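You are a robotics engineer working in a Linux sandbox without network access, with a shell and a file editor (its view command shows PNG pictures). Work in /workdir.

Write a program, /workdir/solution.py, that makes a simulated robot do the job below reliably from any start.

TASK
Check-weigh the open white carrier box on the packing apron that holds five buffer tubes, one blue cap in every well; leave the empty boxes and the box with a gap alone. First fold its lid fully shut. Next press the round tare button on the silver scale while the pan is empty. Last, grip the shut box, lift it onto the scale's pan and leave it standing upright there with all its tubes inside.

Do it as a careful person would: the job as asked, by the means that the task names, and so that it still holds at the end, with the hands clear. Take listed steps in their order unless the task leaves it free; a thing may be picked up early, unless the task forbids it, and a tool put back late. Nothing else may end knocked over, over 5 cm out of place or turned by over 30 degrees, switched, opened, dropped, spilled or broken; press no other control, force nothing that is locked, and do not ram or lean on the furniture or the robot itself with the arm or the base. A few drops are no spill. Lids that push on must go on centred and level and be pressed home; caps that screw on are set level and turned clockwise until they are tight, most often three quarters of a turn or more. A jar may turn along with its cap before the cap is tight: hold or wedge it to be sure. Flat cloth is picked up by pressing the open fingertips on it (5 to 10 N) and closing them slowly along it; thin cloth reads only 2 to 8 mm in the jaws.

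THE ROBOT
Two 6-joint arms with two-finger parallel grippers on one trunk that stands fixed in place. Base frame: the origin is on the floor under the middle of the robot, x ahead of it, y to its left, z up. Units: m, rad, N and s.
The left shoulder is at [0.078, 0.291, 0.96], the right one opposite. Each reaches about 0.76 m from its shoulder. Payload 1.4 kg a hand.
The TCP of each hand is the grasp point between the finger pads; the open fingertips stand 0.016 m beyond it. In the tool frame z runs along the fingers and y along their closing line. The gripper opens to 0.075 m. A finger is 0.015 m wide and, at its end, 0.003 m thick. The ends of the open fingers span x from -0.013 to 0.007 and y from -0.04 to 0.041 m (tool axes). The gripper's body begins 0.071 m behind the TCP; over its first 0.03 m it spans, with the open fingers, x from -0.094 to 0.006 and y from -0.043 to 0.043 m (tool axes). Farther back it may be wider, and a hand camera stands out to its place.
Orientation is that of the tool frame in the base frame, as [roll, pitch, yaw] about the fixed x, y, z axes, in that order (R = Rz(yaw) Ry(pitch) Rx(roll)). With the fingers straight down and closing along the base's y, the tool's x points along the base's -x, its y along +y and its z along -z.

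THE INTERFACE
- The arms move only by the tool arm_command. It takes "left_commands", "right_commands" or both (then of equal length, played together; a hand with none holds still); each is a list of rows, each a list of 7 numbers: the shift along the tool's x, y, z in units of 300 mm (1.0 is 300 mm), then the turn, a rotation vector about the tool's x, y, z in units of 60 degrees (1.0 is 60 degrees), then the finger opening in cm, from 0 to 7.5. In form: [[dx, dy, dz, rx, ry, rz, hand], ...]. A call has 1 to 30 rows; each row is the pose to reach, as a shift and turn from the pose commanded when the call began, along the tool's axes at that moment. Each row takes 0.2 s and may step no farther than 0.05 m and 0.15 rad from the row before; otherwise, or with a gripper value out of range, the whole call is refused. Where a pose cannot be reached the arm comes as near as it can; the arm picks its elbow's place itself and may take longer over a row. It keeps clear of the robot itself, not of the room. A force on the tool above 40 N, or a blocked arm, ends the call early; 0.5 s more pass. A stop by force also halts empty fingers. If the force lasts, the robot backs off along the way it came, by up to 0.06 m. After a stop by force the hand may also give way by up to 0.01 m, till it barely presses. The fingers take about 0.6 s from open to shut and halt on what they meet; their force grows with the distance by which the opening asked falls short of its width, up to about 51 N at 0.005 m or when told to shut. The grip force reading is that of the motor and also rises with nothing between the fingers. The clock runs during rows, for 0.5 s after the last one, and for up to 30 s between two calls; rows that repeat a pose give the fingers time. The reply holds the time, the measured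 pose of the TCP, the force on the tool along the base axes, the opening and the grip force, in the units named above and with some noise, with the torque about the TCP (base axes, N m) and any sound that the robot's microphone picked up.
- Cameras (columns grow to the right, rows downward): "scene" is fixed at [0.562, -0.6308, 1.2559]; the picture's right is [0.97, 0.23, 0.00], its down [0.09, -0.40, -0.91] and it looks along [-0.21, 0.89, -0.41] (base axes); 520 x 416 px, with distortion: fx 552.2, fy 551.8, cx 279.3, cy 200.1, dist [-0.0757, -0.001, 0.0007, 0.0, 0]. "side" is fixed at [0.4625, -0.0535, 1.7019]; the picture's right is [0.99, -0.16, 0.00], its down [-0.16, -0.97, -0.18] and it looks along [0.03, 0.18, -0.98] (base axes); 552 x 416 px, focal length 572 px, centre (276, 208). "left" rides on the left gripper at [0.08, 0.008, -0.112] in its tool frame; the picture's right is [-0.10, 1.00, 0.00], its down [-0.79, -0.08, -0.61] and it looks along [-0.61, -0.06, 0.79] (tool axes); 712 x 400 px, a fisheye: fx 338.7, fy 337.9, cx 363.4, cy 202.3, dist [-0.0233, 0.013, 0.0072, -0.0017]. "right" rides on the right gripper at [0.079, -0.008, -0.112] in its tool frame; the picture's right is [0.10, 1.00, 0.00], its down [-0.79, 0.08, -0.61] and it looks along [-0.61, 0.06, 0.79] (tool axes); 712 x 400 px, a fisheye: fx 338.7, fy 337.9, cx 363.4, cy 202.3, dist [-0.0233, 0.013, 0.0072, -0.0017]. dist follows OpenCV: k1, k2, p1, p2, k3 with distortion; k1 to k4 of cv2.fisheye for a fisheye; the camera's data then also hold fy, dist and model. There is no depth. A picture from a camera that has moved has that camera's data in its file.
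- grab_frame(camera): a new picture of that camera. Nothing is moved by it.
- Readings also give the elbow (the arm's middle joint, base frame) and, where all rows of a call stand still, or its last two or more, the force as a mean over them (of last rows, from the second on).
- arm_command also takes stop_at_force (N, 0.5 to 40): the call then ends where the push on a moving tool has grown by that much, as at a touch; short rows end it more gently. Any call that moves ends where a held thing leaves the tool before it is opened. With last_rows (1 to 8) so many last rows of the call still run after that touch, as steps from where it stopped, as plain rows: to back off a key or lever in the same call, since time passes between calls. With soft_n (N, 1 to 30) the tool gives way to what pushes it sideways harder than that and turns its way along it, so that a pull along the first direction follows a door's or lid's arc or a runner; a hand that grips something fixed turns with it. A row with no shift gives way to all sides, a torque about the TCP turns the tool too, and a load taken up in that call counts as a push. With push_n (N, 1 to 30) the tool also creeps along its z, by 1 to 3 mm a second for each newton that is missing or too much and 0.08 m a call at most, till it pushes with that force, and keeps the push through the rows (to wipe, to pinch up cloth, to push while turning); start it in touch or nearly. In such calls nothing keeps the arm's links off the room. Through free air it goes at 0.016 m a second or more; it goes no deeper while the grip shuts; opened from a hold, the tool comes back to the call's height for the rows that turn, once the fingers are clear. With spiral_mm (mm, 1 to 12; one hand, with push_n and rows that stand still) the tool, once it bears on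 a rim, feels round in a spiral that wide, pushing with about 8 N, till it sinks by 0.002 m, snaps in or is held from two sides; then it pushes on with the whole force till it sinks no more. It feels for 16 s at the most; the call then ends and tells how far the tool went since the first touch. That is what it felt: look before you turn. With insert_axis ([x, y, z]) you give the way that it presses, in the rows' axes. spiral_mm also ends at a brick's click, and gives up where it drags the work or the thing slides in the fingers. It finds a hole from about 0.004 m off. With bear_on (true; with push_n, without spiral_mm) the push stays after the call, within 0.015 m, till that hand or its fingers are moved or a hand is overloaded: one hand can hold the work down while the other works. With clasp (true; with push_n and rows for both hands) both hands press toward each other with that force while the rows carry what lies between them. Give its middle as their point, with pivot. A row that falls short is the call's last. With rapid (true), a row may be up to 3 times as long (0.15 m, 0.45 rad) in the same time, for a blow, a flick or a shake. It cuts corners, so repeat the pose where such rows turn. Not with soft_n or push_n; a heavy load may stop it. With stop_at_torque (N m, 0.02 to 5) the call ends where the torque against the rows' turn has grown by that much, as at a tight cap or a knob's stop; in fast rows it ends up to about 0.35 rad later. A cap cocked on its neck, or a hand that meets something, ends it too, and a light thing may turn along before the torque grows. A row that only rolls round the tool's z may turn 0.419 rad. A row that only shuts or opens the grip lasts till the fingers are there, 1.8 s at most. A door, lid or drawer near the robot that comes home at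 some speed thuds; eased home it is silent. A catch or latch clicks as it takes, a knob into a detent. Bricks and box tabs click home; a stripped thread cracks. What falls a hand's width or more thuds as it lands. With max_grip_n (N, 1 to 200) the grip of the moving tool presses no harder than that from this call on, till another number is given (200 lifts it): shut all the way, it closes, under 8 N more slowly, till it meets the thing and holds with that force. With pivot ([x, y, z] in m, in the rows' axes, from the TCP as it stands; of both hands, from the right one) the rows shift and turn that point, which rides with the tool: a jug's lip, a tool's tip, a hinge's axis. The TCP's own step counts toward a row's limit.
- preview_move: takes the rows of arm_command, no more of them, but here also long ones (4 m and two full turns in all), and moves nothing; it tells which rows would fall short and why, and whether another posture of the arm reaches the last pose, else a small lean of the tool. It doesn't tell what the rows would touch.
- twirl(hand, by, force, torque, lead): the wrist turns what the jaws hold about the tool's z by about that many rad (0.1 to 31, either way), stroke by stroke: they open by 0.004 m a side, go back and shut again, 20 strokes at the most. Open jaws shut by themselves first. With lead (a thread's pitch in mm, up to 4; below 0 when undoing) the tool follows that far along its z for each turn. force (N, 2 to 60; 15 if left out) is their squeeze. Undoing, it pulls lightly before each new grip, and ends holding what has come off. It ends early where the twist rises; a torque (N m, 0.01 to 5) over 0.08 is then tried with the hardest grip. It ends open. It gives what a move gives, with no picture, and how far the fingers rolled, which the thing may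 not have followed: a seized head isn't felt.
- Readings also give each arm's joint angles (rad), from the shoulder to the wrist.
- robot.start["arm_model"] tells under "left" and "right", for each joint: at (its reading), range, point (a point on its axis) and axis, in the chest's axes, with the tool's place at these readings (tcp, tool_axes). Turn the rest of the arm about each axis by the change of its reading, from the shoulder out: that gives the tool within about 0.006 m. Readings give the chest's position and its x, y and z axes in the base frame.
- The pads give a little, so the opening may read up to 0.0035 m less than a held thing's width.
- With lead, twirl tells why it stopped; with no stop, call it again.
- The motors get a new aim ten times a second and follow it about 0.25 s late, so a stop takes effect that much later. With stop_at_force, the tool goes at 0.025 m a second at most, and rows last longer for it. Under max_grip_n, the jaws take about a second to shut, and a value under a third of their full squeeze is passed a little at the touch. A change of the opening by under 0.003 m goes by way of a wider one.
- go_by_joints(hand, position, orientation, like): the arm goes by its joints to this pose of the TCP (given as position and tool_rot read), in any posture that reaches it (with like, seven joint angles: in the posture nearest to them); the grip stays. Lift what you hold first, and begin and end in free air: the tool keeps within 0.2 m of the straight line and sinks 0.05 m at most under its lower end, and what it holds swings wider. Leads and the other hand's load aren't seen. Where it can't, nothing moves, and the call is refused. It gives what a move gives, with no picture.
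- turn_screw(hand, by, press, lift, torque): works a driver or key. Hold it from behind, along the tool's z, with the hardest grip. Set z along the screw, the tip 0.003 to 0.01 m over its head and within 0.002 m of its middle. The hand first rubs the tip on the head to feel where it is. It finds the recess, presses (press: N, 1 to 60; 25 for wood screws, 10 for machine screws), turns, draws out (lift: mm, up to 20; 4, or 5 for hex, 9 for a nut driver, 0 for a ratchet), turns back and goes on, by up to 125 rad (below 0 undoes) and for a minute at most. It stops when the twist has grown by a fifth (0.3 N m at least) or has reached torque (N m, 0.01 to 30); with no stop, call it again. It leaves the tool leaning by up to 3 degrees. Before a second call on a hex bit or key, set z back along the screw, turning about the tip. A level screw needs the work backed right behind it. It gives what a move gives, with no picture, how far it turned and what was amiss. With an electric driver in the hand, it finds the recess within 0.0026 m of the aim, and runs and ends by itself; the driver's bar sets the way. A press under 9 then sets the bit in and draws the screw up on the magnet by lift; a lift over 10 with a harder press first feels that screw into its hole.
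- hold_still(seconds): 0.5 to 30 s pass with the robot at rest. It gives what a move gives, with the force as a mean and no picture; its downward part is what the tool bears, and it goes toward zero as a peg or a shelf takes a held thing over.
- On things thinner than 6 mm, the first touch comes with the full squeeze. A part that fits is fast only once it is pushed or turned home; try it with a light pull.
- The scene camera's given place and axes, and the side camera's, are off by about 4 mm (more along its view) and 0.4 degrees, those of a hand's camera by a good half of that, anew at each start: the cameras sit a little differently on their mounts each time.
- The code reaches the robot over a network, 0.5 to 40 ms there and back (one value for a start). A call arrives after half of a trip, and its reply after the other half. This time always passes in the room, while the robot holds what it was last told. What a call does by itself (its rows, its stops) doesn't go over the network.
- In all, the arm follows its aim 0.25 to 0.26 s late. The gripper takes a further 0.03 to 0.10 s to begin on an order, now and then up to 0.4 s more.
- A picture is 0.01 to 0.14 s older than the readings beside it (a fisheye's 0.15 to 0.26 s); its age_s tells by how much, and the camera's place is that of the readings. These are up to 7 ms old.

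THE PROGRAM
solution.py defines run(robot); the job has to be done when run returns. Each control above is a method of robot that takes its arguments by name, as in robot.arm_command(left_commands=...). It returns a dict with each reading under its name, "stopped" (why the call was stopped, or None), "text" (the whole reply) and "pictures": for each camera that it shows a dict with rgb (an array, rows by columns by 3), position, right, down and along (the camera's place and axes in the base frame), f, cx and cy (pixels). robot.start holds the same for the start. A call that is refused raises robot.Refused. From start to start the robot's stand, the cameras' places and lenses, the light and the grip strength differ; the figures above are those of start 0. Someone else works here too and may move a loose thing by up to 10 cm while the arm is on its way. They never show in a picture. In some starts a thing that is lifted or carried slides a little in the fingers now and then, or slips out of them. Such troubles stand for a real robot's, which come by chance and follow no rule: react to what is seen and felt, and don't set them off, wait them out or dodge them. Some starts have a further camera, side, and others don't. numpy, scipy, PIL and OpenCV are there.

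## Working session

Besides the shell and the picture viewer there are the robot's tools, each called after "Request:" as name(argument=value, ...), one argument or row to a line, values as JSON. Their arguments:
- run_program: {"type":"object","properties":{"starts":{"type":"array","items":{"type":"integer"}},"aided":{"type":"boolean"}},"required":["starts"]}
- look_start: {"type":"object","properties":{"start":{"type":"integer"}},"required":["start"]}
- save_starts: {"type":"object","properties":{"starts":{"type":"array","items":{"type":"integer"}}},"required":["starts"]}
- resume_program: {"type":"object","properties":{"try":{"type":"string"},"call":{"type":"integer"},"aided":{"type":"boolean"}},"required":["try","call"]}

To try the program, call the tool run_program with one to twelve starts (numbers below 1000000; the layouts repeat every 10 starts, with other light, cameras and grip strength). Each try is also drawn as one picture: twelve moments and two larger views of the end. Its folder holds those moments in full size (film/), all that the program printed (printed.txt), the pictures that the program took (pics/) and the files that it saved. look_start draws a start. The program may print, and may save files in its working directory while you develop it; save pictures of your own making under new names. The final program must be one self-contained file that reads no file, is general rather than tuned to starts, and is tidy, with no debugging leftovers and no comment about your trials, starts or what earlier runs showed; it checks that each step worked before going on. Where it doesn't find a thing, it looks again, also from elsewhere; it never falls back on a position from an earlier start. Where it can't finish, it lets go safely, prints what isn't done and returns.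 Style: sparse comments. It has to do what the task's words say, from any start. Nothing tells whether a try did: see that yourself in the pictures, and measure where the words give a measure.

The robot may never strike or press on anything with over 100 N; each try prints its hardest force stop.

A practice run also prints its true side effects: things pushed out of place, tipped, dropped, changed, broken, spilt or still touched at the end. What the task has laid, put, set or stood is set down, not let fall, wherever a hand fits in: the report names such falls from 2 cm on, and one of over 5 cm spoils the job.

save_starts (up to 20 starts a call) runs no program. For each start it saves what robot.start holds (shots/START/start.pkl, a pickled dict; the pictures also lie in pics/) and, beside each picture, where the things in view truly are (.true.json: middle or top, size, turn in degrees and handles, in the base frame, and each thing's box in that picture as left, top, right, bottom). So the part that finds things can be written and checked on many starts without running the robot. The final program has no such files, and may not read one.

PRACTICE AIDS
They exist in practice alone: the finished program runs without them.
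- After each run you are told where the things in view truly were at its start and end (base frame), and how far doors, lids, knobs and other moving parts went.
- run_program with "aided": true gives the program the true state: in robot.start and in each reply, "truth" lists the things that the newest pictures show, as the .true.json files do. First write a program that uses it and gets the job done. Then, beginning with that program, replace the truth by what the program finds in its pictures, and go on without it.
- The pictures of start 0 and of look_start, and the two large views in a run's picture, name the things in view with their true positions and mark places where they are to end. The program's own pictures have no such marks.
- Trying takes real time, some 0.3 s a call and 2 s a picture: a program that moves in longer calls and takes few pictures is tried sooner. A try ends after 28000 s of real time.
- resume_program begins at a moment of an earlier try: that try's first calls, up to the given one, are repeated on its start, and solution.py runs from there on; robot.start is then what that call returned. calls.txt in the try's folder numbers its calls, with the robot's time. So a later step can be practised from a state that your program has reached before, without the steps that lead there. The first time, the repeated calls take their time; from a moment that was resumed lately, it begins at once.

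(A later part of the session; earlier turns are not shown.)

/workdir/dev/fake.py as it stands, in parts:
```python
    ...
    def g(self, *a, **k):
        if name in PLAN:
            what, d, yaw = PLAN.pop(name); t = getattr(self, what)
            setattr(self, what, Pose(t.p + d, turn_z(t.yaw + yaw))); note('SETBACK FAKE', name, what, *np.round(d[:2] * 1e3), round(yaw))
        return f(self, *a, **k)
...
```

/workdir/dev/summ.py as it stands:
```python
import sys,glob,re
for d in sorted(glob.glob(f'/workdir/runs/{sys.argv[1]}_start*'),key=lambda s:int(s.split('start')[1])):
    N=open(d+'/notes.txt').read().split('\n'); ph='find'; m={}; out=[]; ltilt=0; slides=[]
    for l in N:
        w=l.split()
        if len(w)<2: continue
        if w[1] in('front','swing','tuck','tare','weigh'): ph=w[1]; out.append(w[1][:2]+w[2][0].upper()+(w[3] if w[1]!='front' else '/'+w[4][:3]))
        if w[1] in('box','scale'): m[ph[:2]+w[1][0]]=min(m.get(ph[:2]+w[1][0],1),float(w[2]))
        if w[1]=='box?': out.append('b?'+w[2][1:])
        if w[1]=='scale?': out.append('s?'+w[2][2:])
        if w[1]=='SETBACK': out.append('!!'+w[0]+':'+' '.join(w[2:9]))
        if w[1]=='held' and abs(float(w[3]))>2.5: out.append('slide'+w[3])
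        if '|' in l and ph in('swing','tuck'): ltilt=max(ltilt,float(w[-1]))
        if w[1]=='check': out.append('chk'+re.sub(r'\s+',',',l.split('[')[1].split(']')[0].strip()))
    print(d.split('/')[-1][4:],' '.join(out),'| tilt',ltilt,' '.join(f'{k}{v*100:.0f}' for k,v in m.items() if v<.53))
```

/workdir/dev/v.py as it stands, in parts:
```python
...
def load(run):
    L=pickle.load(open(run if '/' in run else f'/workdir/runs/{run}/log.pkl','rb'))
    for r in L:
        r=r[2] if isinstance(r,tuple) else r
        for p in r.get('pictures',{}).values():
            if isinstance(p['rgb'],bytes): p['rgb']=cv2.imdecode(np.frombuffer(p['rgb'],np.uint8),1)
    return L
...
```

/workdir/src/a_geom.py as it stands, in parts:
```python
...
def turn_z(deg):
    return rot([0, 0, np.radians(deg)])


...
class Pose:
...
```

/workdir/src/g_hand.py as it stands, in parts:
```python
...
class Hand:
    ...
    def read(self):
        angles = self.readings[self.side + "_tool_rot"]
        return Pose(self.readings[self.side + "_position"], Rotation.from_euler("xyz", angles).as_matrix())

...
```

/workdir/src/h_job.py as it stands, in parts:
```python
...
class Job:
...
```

Request:
run_program(
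  starts=[30,31,32,33,34,35],
  aided=true,
)

```text
start 30: the program ran to its end; ended at 226 s after 205 calls; force stops 0; side effects: none; picture: runs/018_start30/film.png
truly, at the start (base frame, m): box lid middle [0.6, 0.167, 0.883], turned to 120.0 degrees (shut 0.0, open 115.0); check scale tare button middle [0.512, -0.095, 0.839], slid to -0.0 (shut 0.0, open 0.002); carrier box middle [0.6, 0.15, 0.845], turned 0.0 degrees; check scale pan top [0.588, -0.05, 0.838], turned -90.0 degrees; packed small tube middle [0.57, 0.15, 0.845], turned 0.0 degrees; packed small tube middle [0.585, 0.15, 0.845], turned 37.0 degrees; packed small tube middle [0.6, 0.15, 0.845], turned 74.0 degrees; packed small tube middle [0.615, 0.15, 0.845], turned 111.0 degrees; check scale middle [0.57, -0.05, 0.829], turned -90.0 degrees; packed small tube middle [0.63, 0.15, 0.845], turned 148.0 degrees; top drawer middle [0.542, 0.19, 0.655], slid to 0.0 (shut 0.0, open 0.34)
truly, at the end (base frame, m): box lid middle [0.59, -0.05, 0.889], turned to -0.0 degrees (shut 0.0, open 115.0); check scale tare button middle [0.512, -0.095, 0.839], slid to -0.0 (shut 0.0, open 0.002); carrier box middle [0.592, -0.049, 0.863], turned -50.0 degrees; check scale pan top [0.588, -0.05, 0.838], turned -90.0 degrees; packed small tube middle [0.572, -0.025, 0.863], turned -52.0 degrees; packed small tube middle [0.582, -0.038, 0.863], turned -12.0 degrees; packed small tube middle [0.592, -0.049, 0.863], turned 25.0 degrees; check scale middle [0.57, -0.05, 0.829], turned -90.0 degrees; packed small tube middle [0.601, -0.061, 0.863], turned 61.0 degrees; packed small tube middle [0.611, -0.072, 0.863], turned 97.0 degrees; top drawer middle [0.542, 0.19, 0.655],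 slid to 0.0 (shut 0.0, open 0.34)
truly, parts that move: box lid turns from 0 (shut) to 115 (open) degrees: 120 at the start, -0 to 120 on the way, -0 at the end; check scale tare button slides from 0 (shut) to 2 (open) mm: -0 at the start, -0 to 2 on the way, -0 at the end; top drawer slides from 0 (shut) to 340 (open) mm: 0 at the start, 0 to 0 on the way, 0 at the end; box lid turns from 0 (shut) to 115 (open) degrees: 120 at the start, -0 to 120 on the way, -0 at the end; box lid turns from 0 (shut) to 115 (open) degrees: 120 at the start, 120 to 120 on the way, 120 at the end; box lid turns from 0 (shut) to 115 (open) degrees: 120 at the start, 120 to 120 on the way, 120 at the end; check button slides from 0 (shut) to 4 (open) mm: -0 at the start, -0 to -0 on the way, -0 at the end; box lid turns from 0 (shut) to 115 (open) degrees: 104.2 at the start, 44.2 to 104.2 on the way, 44.2 at the end
Setback: the box is not where it was
Setback: the box is not where it was
Setback: the box is not where it was
Done: the shut box stands on the tared scale.

start 31: the program ran to its end; ended at 223 s after 207 calls; force stops 0; side effects: none; picture: runs/018_start31/film.png
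truly, at the start (base frame, m): box lid middle [0.55, 0.067, 0.883], turned to 120.0 degrees (shut 0.0, open 115.0); check scale tare button middle [0.462, -0.195, 0.839], slid to -0.0 (shut 0.0, open 0.002); carrier box middle [0.55, 0.05, 0.845], turned 0.0 degrees; check scale pan top [0.538, -0.15, 0.838], turned -90.0 degrees; check scale middle [0.52, -0.15, 0.829], turned -90.0 degrees; packed small tube middle [0.52, 0.05, 0.845], turned 0.0 degrees; packed small tube middle [0.535, 0.05, 0.845], turned 37.0 degrees; packed small tube middle [0.55, 0.05, 0.845], turned 74.0 degrees; packed small tube middle [0.565, 0.05, 0.845], turned 111.0 degrees; packed small tube middle [0.58, 0.05, 0.845], turned 148.0 degrees; loose small tube middle [0.64, -0.102, 0.826], turned 1.0 degrees; racked small tube middle [0.669, -0.174, 0.846], turned -147.0 degrees; racked small tube middle [0.671, -0.2, 0.846], turned -124.0 degrees; racked small tube middle [0.672, -0.226, 0.846], turned -101.0 degrees; racked small tube middle [0.673, -0.252, 0.846], turned -78.0 degrees; racked small tube middle [0.675, -0.278, 0.846], turned -55.0 degrees
truly, at the end (base frame, m): box lid middle [0.546, -0.152, 0.889], turned to -0.0 degrees (shut 0.0, open 115.0); check scale tare button middle [0.462, -0.195, 0.839], slid to -0.0 (shut 0.0, open 0.002); carrier box middle [0.544, -0.151, 0.863], turned 60.0 degrees; check scale pan top [0.538, -0.15, 0.838], turned -90.0 degrees; packed small tube middle [0.529, -0.177, 0.863], turned 60.0 degrees; packed small tube middle [0.537, -0.164, 0.863], turned 97.0 degrees; packed small tube middle [0.544, -0.151, 0.863], turned 134.0 degrees; check scale middle [0.52, -0.15, 0.829], turned -90.0 degrees; packed small tube middle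 [0.552, -0.138, 0.863], turned 171.0 degrees; packed small tube middle [0.56, -0.125, 0.863], turned -152.0 degrees; racked small tube middle [0.672, -0.226, 0.846], turned -101.0 degrees; racked small tube middle [0.671, -0.2, 0.846], turned -124.0 degrees; racked small tube middle [0.673, -0.252, 0.846], turned -78.0 degrees; racked small tube middle [0.669, -0.174, 0.846], turned -147.0 degrees; racked small tube middle [0.675, -0.278, 0.846], turned -55.0 degrees; loose small tube middle [0.64, -0.102, 0.826], turned 1.0 degrees
truly, parts that move: box lid turns from 0 (shut) to 115 (open) degrees: 120 at the start, -0 to 120 on the way, -0 at the end; check scale tare button slides from 0 (shut) to 2 (open) mm: -0 at the start, -0 to 2 on the way, -0 at the end; box lid turns from 0 (shut) to 115 (open) degrees: 120 at the start, 118.5 to 120 on the way, 118.5 at the end; box lid turns from 0 (shut) to 115 (open) degrees: 120 at the start, 120 to 120 on the way, 120 at the end; top drawer slides from 0 (shut) to 340 (open) mm: 0 at the start, 0 to 0 on the way, 0 at the end; check button slides from 0 (shut) to 4 (open) mm: -0 at the start, -0 to -0 on the way, -0 at the end; box lid turns from 0 (shut) to 115 (open) degrees: 120 at the start, 120 to 120 on the way, 120 at the end; box lid turns from 0 (shut) to 115 (open) degrees: 102.2 at the start, 20.9 to 102.2 on the way, 20.9 at the end
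Setback: the box is not where it was
Setback: the scale is not where it was
Setback: the box is not where it was
Done: the shut box stands on the tared scale.

start 32: the program ran to its end; ended at 215 s after 196 calls; force stops 0; side effects: none; picture: runs/018_start32/film.png
truly, at the start (base frame, m): box lid middle [0.55, 0.117, 0.883], turned to 120.0 degrees (shut 0.0, open 115.0); check scale tare button middle [0.462, -0.145, 0.839], slid to -0.0 (shut 0.0, open 0.002); carrier box middle [0.55, 0.1, 0.845], turned 0.0 degrees; check scale pan top [0.538, -0.1, 0.838], turned -90.0 degrees; check scale middle [0.52, -0.1, 0.829], turned -90.0 degrees; packed small tube middle [0.52, 0.1, 0.845], turned 0.0 degrees; packed small tube middle [0.535, 0.1, 0.845], turned 37.0 degrees; packed small tube middle [0.55, 0.1, 0.845], turned 74.0 degrees; packed small tube middle [0.565, 0.1, 0.845], turned 111.0 degrees; packed small tube middle [0.58, 0.1, 0.845], turned 148.0 degrees; loose small tube middle [0.64, -0.052, 0.826], turned 1.0 degrees
truly, at the end (base frame, m): box lid middle [0.538, -0.101, 0.889], turned to -0.0 degrees (shut 0.0, open 115.0); check scale tare button middle [0.462, -0.145, 0.839], slid to -0.0 (shut 0.0, open 0.002); carrier box middle [0.54, -0.1, 0.863], turned -61.0 degrees; check scale pan top [0.538, -0.1, 0.838], turned -90.0 degrees; packed small tube middle [0.547, -0.113, 0.863], turned 49.0 degrees; packed small tube middle [0.54, -0.1, 0.863], turned 12.0 degrees; packed small tube middle [0.554, -0.126, 0.863], turned 85.0 degrees; packed small tube middle [0.533, -0.086, 0.863], turned -26.0 degrees; packed small tube middle [0.526, -0.074, 0.863], turned -62.0 degrees; check scale middle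 [0.52, -0.1, 0.829], turned -90.0 degrees; racked small tube middle [0.675, -0.228, 0.846], turned -55.0 degrees; racked small tube middle [0.673, -0.202, 0.846], turned -78.0 degrees; racked small tube middle [0.672, -0.176, 0.846], turned -101.0 degrees; racked small tube middle [0.671, -0.15, 0.846], turned -124.0 degrees; racked small tube middle [0.669, -0.124, 0.846], turned -147.0 degrees; box lid middle [0.702, 0.147, 0.883], turned to 120.0 degrees (shut 0.0, open 115.0)
truly, parts that move: box lid turns from 0 (shut) to 115 (open) degrees: 120 at the start, -0 to 120 on the way, -0 at the end; check scale tare button slides from 0 (shut) to 2 (open) mm: -0 at the start, -0 to 2 on the way, -0 at the end; box lid turns from 0 (shut) to 115 (open) degrees: 120 at the start, 21.8 to 120 on the way, 21.8 at the end; box lid turns from 0 (shut) to 115 (open) degrees: 120 at the start, 120 to 120 on the way, 120 at the end; box lid turns from 0 (shut) to 115 (open) degrees: 120 at the start, 120 to 120 on the way, 120 at the end; top drawer slides from 0 (shut) to 340 (open) mm: 0 at the start, 0 to 0 on the way, 0 at the end; check button slides from 0 (shut) to 4 (open) mm: -0 at the start, -0 to -0 on the way, -0 at the end; index button slides from 0 (shut) to 4 (open) mm: -0 at the start, -0 to -0 on the way, -0 at the end
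Setback: the box is not where it was
Setback: the box is not where it was
Setback: the scale is not where it was
Done: the shut box stands on the tared scale.

start 33: the program ran to its end; ended at 223 s after 201 calls; force stops 0; side effects: none; picture: runs/018_start33/film.png
truly, at the start (base frame, m): box lid middle [0.6, 0.167, 0.883], turned to 120.0 degrees (shut 0.0, open 115.0); check scale tare button middle [0.512, -0.095, 0.839], slid to -0.0 (shut 0.0, open 0.002); carrier box middle [0.6, 0.15, 0.845], turned 0.0 degrees; check scale pan top [0.588, -0.05, 0.838], turned -90.0 degrees; packed small tube middle [0.57, 0.15, 0.845], turned 0.0 degrees; packed small tube middle [0.585, 0.15, 0.845], turned 37.0 degrees; packed small tube middle [0.6, 0.15, 0.845], turned 74.0 degrees; packed small tube middle [0.615, 0.15, 0.845], turned 111.0 degrees; packed small tube middle [0.63, 0.15, 0.845], turned 148.0 degrees; check scale middle [0.57, -0.05, 0.829], turned -90.0 degrees; top drawer middle [0.542, 0.19, 0.655], slid to 0.0 (shut 0.0, open 0.34)
truly, at the end (base frame, m): box lid middle [0.593, -0.056, 0.889], turned to -0.0 degrees (shut 0.0, open 115.0); check scale tare button middle [0.512, -0.095, 0.839], slid to -0.0 (shut 0.0, open 0.002); carrier box middle [0.594, -0.054, 0.863], turned -60.0 degrees; check scale pan top [0.588, -0.05, 0.838], turned -90.0 degrees; packed small tube middle [0.602, -0.068, 0.863], turned 51.0 degrees; packed small tube middle [0.609, -0.081, 0.863], turned 88.0 degrees; packed small tube middle [0.594, -0.055, 0.863], turned 14.0 degrees; check scale middle [0.57, -0.05, 0.829], turned -90.0 degrees; packed small tube middle [0.587, -0.041, 0.863], turned -23.0 degrees; packed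 small tube middle [0.579, -0.028, 0.863], turned -60.0 degrees; top drawer middle [0.542, 0.19, 0.655], slid to 0.0 (shut 0.0, open 0.34)
truly, parts that move: box lid turns from 0 (shut) to 115 (open) degrees: 120 at the start, -0 to 120 on the way, -0 at the end; check scale tare button slides from 0 (shut) to 2 (open) mm: -0 at the start, -0 to 2 on the way, -0 at the end; top drawer slides from 0 (shut) to 340 (open) mm: 0 at the start, 0 to 0 on the way, 0 at the end; box lid turns from 0 (shut) to 115 (open) degrees: 120 at the start, 118 to 120 on the way, 118 at the end; box lid turns from 0 (shut) to 115 (open) degrees: 120 at the start, 120 to 120 on the way, 120 at the end; box lid turns from 0 (shut) to 115 (open) degrees: 120 at the start, 120 to 120 on the way, 120 at the end; box lid turns from 0 (shut) to 115 (open) degrees: 107.6 at the start, 22.2 to 107.6 on the way, 22.2 at the end; box lid turns from 0 (shut) to 115 (open) degrees: 18.2 at the start, 18.2 to 18.2 on the way, 18.2 at the end
Setback: the box is not where it was
Setback: the scale is not where it was
Setback: the box is not where it was
Done: the shut box stands on the tared scale.

start 34: the program ran to its end; ended at 286 s after 277 calls; force stops 0; side effects: none; picture: runs/018_start34/film.png
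truly, at the start (base frame, m): box lid middle [0.55, 0.067, 0.883], turned to 120.0 degrees (shut 0.0, open 115.0); check scale tare button middle [0.462, -0.195, 0.839], slid to -0.0 (shut 0.0, open 0.002); carrier box middle [0.55, 0.05, 0.845], turned 0.0 degrees; check scale pan top [0.538, -0.15, 0.838], turned -90.0 degrees; check scale middle [0.52, -0.15, 0.829], turned -90.0 degrees; packed small tube middle [0.52, 0.05, 0.845], turned 0.0 degrees; packed small tube middle [0.535, 0.05, 0.845], turned 37.0 degrees; packed small tube middle [0.55, 0.05, 0.845], turned 74.0 degrees; packed small tube middle [0.565, 0.05, 0.845], turned 111.0 degrees; packed small tube middle [0.58, 0.05, 0.845], turned 148.0 degrees; loose small tube middle [0.64, -0.102, 0.826], turned 1.0 degrees; racked small tube middle [0.669, -0.174, 0.846], turned -147.0 degrees; racked small tube middle [0.671, -0.2, 0.846], turned -124.0 degrees; racked small tube middle [0.672, -0.226, 0.846], turned -101.0 degrees; racked small tube middle [0.673, -0.252, 0.846], turned -78.0 degrees; racked small tube middle [0.675, -0.278, 0.846], turned -55.0 degrees
truly, at the end (base frame, m): box lid middle [0.545, -0.148, 0.889], turned to -0.0 degrees (shut 0.0, open 115.0); check scale tare button middle [0.462, -0.195, 0.839], slid to -0.0 (shut 0.0, open 0.002); carrier box middle [0.543, -0.147, 0.863], turned 60.0 degrees; check scale pan top [0.538, -0.15, 0.838], turned -90.0 degrees; packed small tube middle [0.527, -0.173, 0.863], turned 60.0 degrees; packed small tube middle [0.535, -0.16, 0.863], turned 96.0 degrees; packed small tube middle [0.542, -0.147, 0.863], turned 134.0 degrees; check scale middle [0.52, -0.15, 0.829], turned -90.0 degrees; packed small tube middle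 [0.55, -0.134, 0.863], turned 169.0 degrees; packed small tube middle [0.558, -0.12, 0.863], turned -160.0 degrees; racked small tube middle [0.672, -0.226, 0.846], turned -101.0 degrees; racked small tube middle [0.671, -0.2, 0.846], turned -124.0 degrees; racked small tube middle [0.673, -0.252, 0.846], turned -78.0 degrees; racked small tube middle [0.669, -0.174, 0.846], turned -147.0 degrees; racked small tube middle [0.675, -0.278, 0.846], turned -55.0 degrees; loose small tube middle [0.64, -0.102, 0.826], turned 1.0 degrees
truly, parts that move: box lid turns from 0 (shut) to 115 (open) degrees: 120 at the start, -0 to 120 on the way, -0 at the end; check scale tare button slides from 0 (shut) to 2 (open) mm: -0 at the start, -0 to 2 on the way, -0 at the end; box lid turns from 0 (shut) to 115 (open) degrees: 120 at the start, 120 to 120.2 on the way, 120.2 at the end; box lid turns from 0 (shut) to 115 (open) degrees: 120 at the start, 120 to 120 on the way, 120 at the end; top drawer slides from 0 (shut) to 340 (open) mm: 0 at the start, 0 to 0 on the way, 0 at the end; check button slides from 0 (shut) to 4 (open) mm: -0 at the start, -0 to -0 on the way, -0 at the end; box lid turns from 0 (shut) to 115 (open) degrees: 120 at the start, 120 to 120 on the way, 120 at the end; box lid turns from 0 (shut) to 115 (open) degrees: 108.1 at the start, 21.1 to 108.1 on the way, 21.1 at the end
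Setback: the scale is not where it was
Setback: the scale is not where it was
Setback: the box slid in the fingers
Setback: the box slid in the fingers
Done: the shut box stands on the tared scale.

start 35: the program ran to its end; ended at 223 s after 201 calls; force stops 0; side effects: none; picture: runs/018_start35/film.png
truly, at the start (base frame, m): box lid middle [0.55, 0.117, 0.883], turned to 120.0 degrees (shut 0.0, open 115.0); check scale tare button middle [0.462, -0.145, 0.839], slid to -0.0 (shut 0.0, open 0.002); carrier box middle [0.55, 0.1, 0.845], turned 0.0 degrees; check scale pan top [0.538, -0.1, 0.838], turned -90.0 degrees; packed small tube middle [0.52, 0.1, 0.845], turned 0.0 degrees; packed small tube middle [0.535, 0.1, 0.845], turned 37.0 degrees; packed small tube middle [0.55, 0.1, 0.845], turned 74.0 degrees; check scale middle [0.52, -0.1, 0.829], turned -90.0 degrees; packed small tube middle [0.565, 0.1, 0.845], turned 111.0 degrees; packed small tube middle [0.58, 0.1, 0.845], turned 148.0 degrees; top drawer middle [0.492, 0.14, 0.655], slid to 0.0 (shut 0.0, open 0.34); loose small tube middle [0.64, -0.052, 0.826], turned 1.0 degrees; box lid middle [0.702, 0.147, 0.883], turned to 120.0 degrees (shut 0.0, open 115.0); carrier box middle [0.685, 0.145, 0.845], turned -82.0 degrees
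truly, at the end (base frame, m): box lid middle [0.536, -0.101, 0.889], turned to -0.0 degrees (shut 0.0, open 115.0); check scale tare button middle [0.462, -0.145, 0.839], slid to -0.0 (shut 0.0, open 0.002); carrier box middle [0.537, -0.1, 0.863], turned -61.0 degrees; check scale pan top [0.538, -0.1, 0.838], turned -90.0 degrees; packed small tube middle [0.545, -0.113, 0.863], turned 50.0 degrees; packed small tube middle [0.537, -0.1, 0.863], turned 13.0 degrees; packed small tube middle [0.552, -0.127, 0.863], turned 87.0 degrees; packed small tube middle [0.53, -0.087, 0.863], turned -24.0 degrees; packed small tube middle [0.523, -0.074, 0.863], turned -61.0 degrees; check scale middle [0.52, -0.1, 0.829], turned -90.0 degrees; racked small tube middle [0.675, -0.228, 0.846], turned -55.0 degrees; racked small tube middle [0.673, -0.202, 0.846], turned -78.0 degrees; racked small tube middle [0.672, -0.176, 0.846], turned -101.0 degrees; racked small tube middle [0.671, -0.15, 0.846], turned -124.0 degrees; racked small tube middle [0.669, -0.124, 0.846], turned -147.0 degrees; top drawer middle [0.492, 0.14, 0.655], slid to 0.0 (shut 0.0, open 0.34)
truly, parts that move: box lid turns from 0 (shut) to 115 (open) degrees: 120 at the start, 117.8 to 120 on the way, 117.8 at the end; check scale tare button slides from 0 (shut) to 2 (open) mm: -0 at the start, -0 to 2 on the way, -0 at the end; top drawer slides from 0 (shut) to 340 (open) mm: 0 at the start, 0 to 0 on the way, 0 at the end; box lid turns from 0 (shut) to 115 (open) degrees: 120 at the start, 120 to 120 on the way, 120 at the end; box lid turns from 0 (shut) to 115 (open) degrees: 120 at the start, -0 to 120 on the way, -0 at the end; box lid turns from 0 (shut) to 115 (open) degrees: 120 at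 the start, 120 to 120 on the way, 120 at the end; check button slides from 0 (shut) to 4 (open) mm: -0 at the start, -0 to -0 on the way, -0 at the end; index button slides from 0 (shut) to 4 (open) mm: -0 at the start, -0 to -0 on the way, -0 at the end
Setback: the box is not where it was
Setback: the box is not where it was
Setback: the scale is not where it was
Done: the shut box stands on the tared scale.
```

```bash
cd /workdir && python dev/summ.py 018 | sed 's/the box is not where it was/BOX/g; s/the scale is not where it was/SCALE/g'; grep -n "held\|gripped\|down\|SETB\|weigh" runs/018_start34/notes.txt | cut -c1-150
```

```text
start30 b?.68 !!4:FAKE front box -29.0 83.0 5 !!7:BOX b?.69 frL/7.6 !!15:FAKE swing box -39.0 48.0 6 swL40 !!18:BOX b?.75 b?.22 b?.34 b?.76 b?.69 swL40 !!69:FAKE tuck box -41.0 -52.0 -10 tuL30 !!72:BOX b?.71 tuL35 s?.59 taR25 weL51 chk5.3,-0.2,0. | tilt 4.0 fib18 swb29 tub19 wes47
start31 b?.74 frR/8.5 !!8:FAKE swing box 20.0 34.0 14 swL55 !!13:BOX b?.72 swL45 tuL40 s?.76 taR10 !!122:FAKE weighs scale 29.0 -75.0 0 !!122:FAKE weighb box -26.0 -81.0 2 weR35 !!126:SCALE s?.36 s?.81 weR35 !!140:BOX b?.64 weR47 chk5.6,-0.5,0. | tilt 0 swb31 wes35 web17
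start32 b?.79 !!4:FAKE front box -65.0 -55.0 -16 !!7:BOX b?.77 frL/6.6 !!15:FAKE swing box 16.0 -34.0 -9 swL40 !!18:BOX b?.20 b?.29 b?.10 b?.77 b?.74 swL40 tuL30 s?.70 !!104:FAKE tare scale -50.0 23.0 -8 taR10 !!107:SCALE s?.40 s?.44 s?.64 taR10 weL51 chk3.2,-2.9,0. | tilt 0 fib22 swb33 tas22
start33 b?.66 frL/6.0 swL40 !!49:FAKE tuck box 25.0 -32.0 -20 tuL40 !!52:BOX b?.54 tuL35 s?.57 taR25 !!111:FAKE weighs scale 23.0 -30.0 14 !!111:FAKE weighb box 22.0 63.0 2 weL51 !!115:SCALE s?.50 weL51 !!128:BOX b?.62 weL51 chk9.1,-8.4,0. | tilt 0 swb51 tub30 wes20 web34
start34 b?.71 frL/5.1 !!7:FAKE swing box -23.0 27.0 12 swL40 tuL35 s?.78 !!93:FAKE tare scale 26.0 24.0 -14 taR15 !!96:SCALE s?.37 s?.80 taR10 !!123:FAKE weighs scale 15.0 -91.0 6 weR47 !!126:SCALE s?.73 weR47 slide-10.7 !!165:the box slid in the fingers weR51 slide-12.5 !!207:the box slid in the fingers weR35 slide-5.3 chk3.9,1.9,0. | tilt 0 swb51 tas24 wes38 web51
start35 b?.80 !!4:FAKE front box -16.0 85.0 -7 !!7:BOX b?.64 frL/0.3 frL/5.2 !!18:FAKE swing box -88.0 15.0 -9 swL40 !!21:BOX b?.20 b?.24 b?.36 b?.77 b?.52 swL40 tuL30 s?.68 taR10 !!118:FAKE weighs scale -69.0 -29.0 15 weL39 !!122:SCALE s?.33 s?.44 s?.65 weL47 slide-3.5 chk1.7,-4.,0. | tilt 0 fib28 swb22 wes23
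4:  7 SETBACK FAKE swing box -23.0 27.0 12 
50: 93 SETBACK FAKE tare scale 26.0 24.0 -14 
53: 96 SETBACK the scale is not where it was 
64:123 SETBACK FAKE weighs scale 15.0 -91.0 6 
65:123 weigh right 47 60 
67:126 SETBACK the scale is not where it was 
69:131 weigh right 47 60 
77:151 gripped 21.4 13.5 
78:153 held 21.4 0.10 [-15.4  -0.  -15.6] [556  46 868][0 0 2] | lid -0.0 [552  49 846] -1 0
79:156 held 21.4 -10.7 [-15.4   0.  -15.6] [555  46 882][0 0 2] | lid 0.0 [551  49 848] 0 1
80:158 down [0.3 0.4 6.7] [ 1.8 -0.4  0.1] | lid 0.0 [552  50 852] 0 1
81:159 down [1.1 0.7 5.1] [ 1.  -0.8 -2.3] | lid 0.0 [553  51 851] 0 1
83:165 SETBACK the box slid in the fingers 
84:167 weigh right 51 60 
92:185 gripped 21.4 11.9 
93:187 held 21.4 1.0 [-21.2   0.  -16.1] [557  41 867][0 0 2] | lid 0.0 [552  45 846] -1 0
94:191 held 21.4 0.10 [-22.   -0.  -16.7] [556  41 883][0 0 2] | lid -0.0 [552  45 860] -1 0
95:194 held 21.4 -0.50 [-22.1  -0.  -16.8] [553   8 881][ 0  0 12] | lid -0.0 [548  12 857] 9 1
96:197 held 21.4 -12.5 [-21.7  -0.  -16.5] [550 -24 881][ 0  0 23] | lid -0.0 [545 -20 850] 20 5
97:199 down [ 0.1 -0.9  3.8] [ 3.8 -0.3  7.7] | lid -0.0 [546 -22 854] 20 6
98:200 down [ 1.2 -0.1  4.6] [ 2.7 -1.1  2.9] | lid -0.0 [548 -22 855] 20 6
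100:207 SETBACK the box slid in the fingers 
101:210 weigh right 35 60 
109:230 gripped 21.4 12.1 
110:232 held 21.4 1.3 [ -9.    0.  -17.7] [550 -26 869][ 0  0 23] | lid -0.0 [548 -22 846] 20 1
111:237 held 21.4 -0.20 [ -9.8   0.  -18.8] [551 -26 883][ 0  0 23] | lid -0.0 [549 -22 859] 20 1
112:240 held 21.4 -0.20 [ -9.6   0.  -18.6] [548 -29 882][ 0  0 24] | lid -0.0 [545 -24 858] 21 1
113:243 held 21.4 0.40 [ -9.5   0.  -18.5] [549 -34 879][ 0  0 25] | lid -0.0 [547 -29 855] 22 1
114:246 held 21.4 -0.20 [ -9.8   0.  -18.8] [550 -33 900][ 0  0 25] | lid -0.0 [547 -30 876] 22 1
115:249 held 21.4 0.10 [ -9.6   0.  -18.6] [545 -92 903][ 0  0 43] | lid -0.0 [543 -88 879] 40 1
116:252 held 21.4 -5.3 [ -9.7   0.  -18.7] [ 540 -151  905][ 0  0 62] | lid -0.0 [ 538 -148  878] 59 4
117:255 held 21.4 0.70 [ -6.6  -0.  -14.4] [ 542 -151  905][ 0  0 62] | lid -0.0 [ 539 -148  885] 60 4
120:263 down [ 0.  -0.1  1. ] [ 0.5 -0.7 -0.5] | lid -0.0 [ 540 -149  866] 60 4
121:264 down [ 0.7  0.9 -0.7] [-0.3 -1.7 -2.8] | lid -0.0 [ 541 -148  865] 60 2
122:265 down [ 1.2  1.  -2.4] [-0.9 -1.9 -5.1] | lid -0.0 [ 541 -148  864] 60 1
123:266 down [ 2.2  1.2 -3.2] [-1.9 -2.1 -8.3] | lid -0.0 [ 542 -148  864] 60 0
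124:267 down [ 3.6  1.3 -3.8] [ -3.5  -2.3 -11.7] | lid -0.0 [ 543 -147  863] 60 0
```

```bash
cd /workdir/dev && cp -r ../src src_v3 && cat > t26.py <<'E'
from v import *
for f in ('g_hand','h_job'): exec(open(f'/workdir/src/{f}.py').read())
st=pickle.load(open('/workdir/shots/0/start.pkl','rb'))
class R: start=st
class Stop(Exception): pass
class J2(Job):
    def park(s,h): pass
    def choose(s,*a):
        s.got=Job.choose(s,*a); raise Stop
J=J2(R)
def tr(f):
    try: f()
    except Stop: return J.got
    except Setback: return None
def code(g):
    if g is None: return ' ---'
    o=g[1]; return ' %s%2d'%(g[0].side[0].upper(),o if np.isscalar(o) else o[0])
for yaw in map(float,sys.argv[1:]):
  print('yaw',yaw,'y=.3...-.1  swing | tare | weigh')
  for bx in (.7,.65,.6,.55,.5,.45,.4):
    rows=['']*3
    for by in (.3,.25,.2,.15,.1,.05,0,-.05,-.1):
        J.box=Pose([bx,by,.871],turn_z(yaw)); J.scale=Pose(J.box([-.03,-.2,-.033]),turn_z(yaw)); J.lid=30
        for i,f in enumerate((J.swing_lid,J.tare,J.weigh)): rows[i]+=code(tr(f))
    print('%5.2f'%bx,' |'.join(rows))
E
python t26.py 0 15 -15; python - <<'E'
import json
for s in (0,1,2,3,9):
    T=json.load(open(f'/workdir/shots/{s}/pics/000_scene.true.json')) if False else None
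import glob
print(glob.glob('/workdir/shots/0/pics/*'))
E
```

```text
yaw 0.0 y=.3...-.1  swing | tare | weigh
 0.70  L55 L55 L55 L60 L60 --- --- --- R60 | L45 R50 R45 R40 R40 R35 R35 R35 R35 | L55 --- --- --- --- --- --- --- ---
 0.65  L45 L45 L45 L50 L55 L60 --- R60 R50 | L35 R40 R35 R30 R30 R25 R25 R25 R25 | L51 L51 L55 --- --- --- --- R55 R51
 0.60  L40 L40 L40 L40 L45 L50 R55 R45 R40 | L25 L30 R25 R25 R20 R15 R15 R15 R15 | L43 L47 L51 L51 L55 R55 R51 R43 R43
 0.55  L40 L40 L40 L40 L40 L45 R45 R40 R40 | L15 R25 R20 R15 R10 R10 R10 R10 R10 | L35 L35 L39 L43 L51 R47 R39 R35 R35
 0.50  L40 L40 L40 L40 L40 L40 R40 R40 R40 | L10 R15 R10 R10 R10 R10 R10 R10 R10 | L35 L35 L35 L35 L43 R39 R35 R35 R35
 0.45  L40 L40 L40 L40 L40 L40 L40 R40 R40 | L10 R10 R10 R10 R10 R10 R10 R10 R10 | L35 L35 L35 L35 L35 R35 R35 R35 R35
 0.40  L40 L40 L40 L40 L40 L40 L40 L40 R40 | R10 R10 R10 R10 R10 R10 R10 R10 R10 | L35 L35 L35 L35 L35 L35 R35 R35 R35
yaw 15.0 y=.3...-.1  swing | tare | weigh
 0.70  L55 L60 L60 --- --- --- --- R60 R60 | --- --- --- R50 R50 R50 R50 R50 R50 | --- --- --- --- --- --- --- --- ---
 0.65  L45 L50 L50 L55 L60 --- R60 R55 R50 | L50 R50 R50 R45 R40 R40 R40 R40 R40 | L55 --- --- --- --- --- R55 R55 R55
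 0.60  L40 L40 L45 L50 L55 R55 R50 R45 R40 | L40 R45 R40 R35 R30 R30 R30 R30 R30 | L51 L51 L55 --- --- R55 R51 R51 R47
 0.55  L40 L40 L40 L40 L45 R45 R40 R40 R40 | L30 R35 R30 R25 R20 R20 R20 R20 R20 | L39 L43 L47 L51 R51 R51 R43 R43 R47
 0.50  L40 L40 L40 L40 L40 R40 R40 R40 R40 | L20 R25 R20 R15 R10 R10 R10 R10 R10 | L35 L35 L35 L43 R43 R35 R35 R35 R35
 0.45  L40 L40 L40 L40 L40 L40 R40 R40 R40 | L15 R15 R10 R10 R10 R10 R10 R10 R10 | L35 L35 L35 L35 R35 R35 R35 R35 R35
 0.40  L40 L40 L40 L40 L40 L40 L40 R40 R40 | L10 R10 R10 R10 R10 R10 R10 R10 R10 | L35 L35 L35 L35 L35 R35 R35 R35 R35
yaw -15.0 y=.3...-.1  swing | tare | weigh
 0.70  L55 L55 L55 L55 L60 L60 --- --- --- | L30 L35 R40 R35 R30 R25 R25 R25 R25 | L51 L51 L55 --- --- --- --- --- ---
 0.65  L45 L45 L45 L45 L50 L55 L60 --- R60 | L20 L25 R30 R25 R20 R15 R15 R10 R10 | L51 L47 L51 L51 L55 --- --- R55 R51
 0.60  L40 L40 L40 L40 L40 L45 L50 R55 R45 | L10 L15 R20 R15 R10 R10 R10 R10 R10 | L35 L35 L43 L47 L51 L55 R55 R47 R39
 0.55  L40 L40 L40 L40 L40 L40 L45 R40 R40 | L10 L10 R10 R10 R10 R10 R10 R10 R10 | L35 L35 L35 L35 L43 L51 R47 R35 R35
 0.50  L40 L40 L40 L40 L40 L40 L40 R40 R40 | L10 R10 R10 R10 R10 R10 R10 R10 R10 | L35 L35 L35 L35 L35 L43 R35 R35 R35
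 0.45  L40 L40 L40 L40 L40 L40 L40 L40 R40 | R10 R10 R10 R10 R10 R10 R10 R10 R10 | L35 L35 L35 L35 L35 L35 R35 R35 R35
 0.40  L40 L40 L40 L40 L40 L40 L40 L40 R40 | R10 R10 R10 R10 R10 R10 R10 R10 R10 | L35 L35 L35 L35 L35 L35 L35 R35 R35
['/workdir/shots/0/pics/000_scene.png', '/workdir/shots/0/pics/000_left.json', '/workdir/shots/0/pics/000_left.png', '/workdir/shots/0/pics/000_side.true.json', '/workdir/shots/0/pics/000_scene.json', '/workdir/shots/0/pics/000_scene.true.json', '/workdir/shots/0/pics/000_right.true.json', '/workdir/shots/0/pics/000_right.png', '/workdir/shots/0/pics/000_left.true.json', '/workdir/shots/0/pics/000_side.json', '/workdir/shots/0/pics/000_right.json', '/workdir/shots/0/pics/000_side.png']
```

View /workdir/start0/pics/000_side.png

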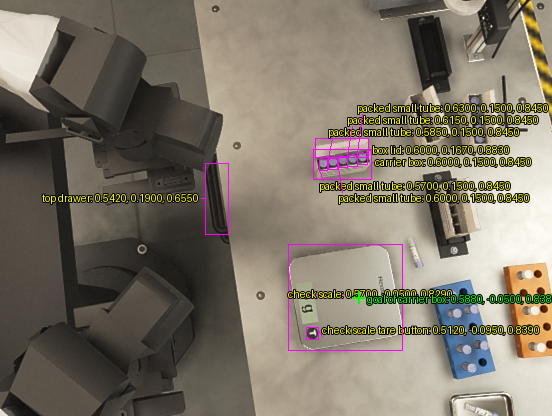

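```bash
cd /workdir && python - <<'E'
import glob,re
for d in sorted(glob.glob('runs/01[78]_start*')):
    o=[]
    for l in open(d+'/notes.txt'):
        m=re.match(r' *(\d+) down \[(.*?)\] \[(.*?)\].*\[.* (\d+)\] (-?\d+) ([\d.]+)',l)
        if m: o.append('%.1f/%.0f/%s'%(float(m[2].split()[2]),float(m[3].split()[2]),m[4][1:]))
    print(d[5:],*o)
E
```

```text
017_start17 1.0/-7/64 0.6/-11/64 0.0/-14/64
017_start2 1.2/-9/64 0.8/-13/64 0.4/-16/63
017_start21 0.9/-8/64 0.5/-11/63 3.0/2/65 1.4/-1/64 1.1/-4/64 1.1/-8/63
017_start24 1.8/-0/64 1.8/-4/64
017_start29 1.0/-7/64 0.6/-11/64 0.1/-14/64
017_start6 4.8/-4/68 5.4/-8/69
018_start30 -2.2/-9/65 -2.9/-12/64 -3.0/-16/64
018_start31 0.8/-10/64 0.2/-13/64
018_start32 2.0/-0/66 1.5/-4/65 0.8/-7/64
018_start33 3.1/-8/68 0.0/-9/65 -1.0/-12/64 -1.5/-15/64 -1.8/-19/64
018_start34 6.7/0/52 5.1/-2/51 3.8/8/54 4.6/3/55 1.0/-0/66 -0.7/-3/65 -2.4/-5/64 -3.2/-8/64 -3.8/-12/63
018_start35 1.8/7/65 1.7/3/66 1.5/-1/65
```

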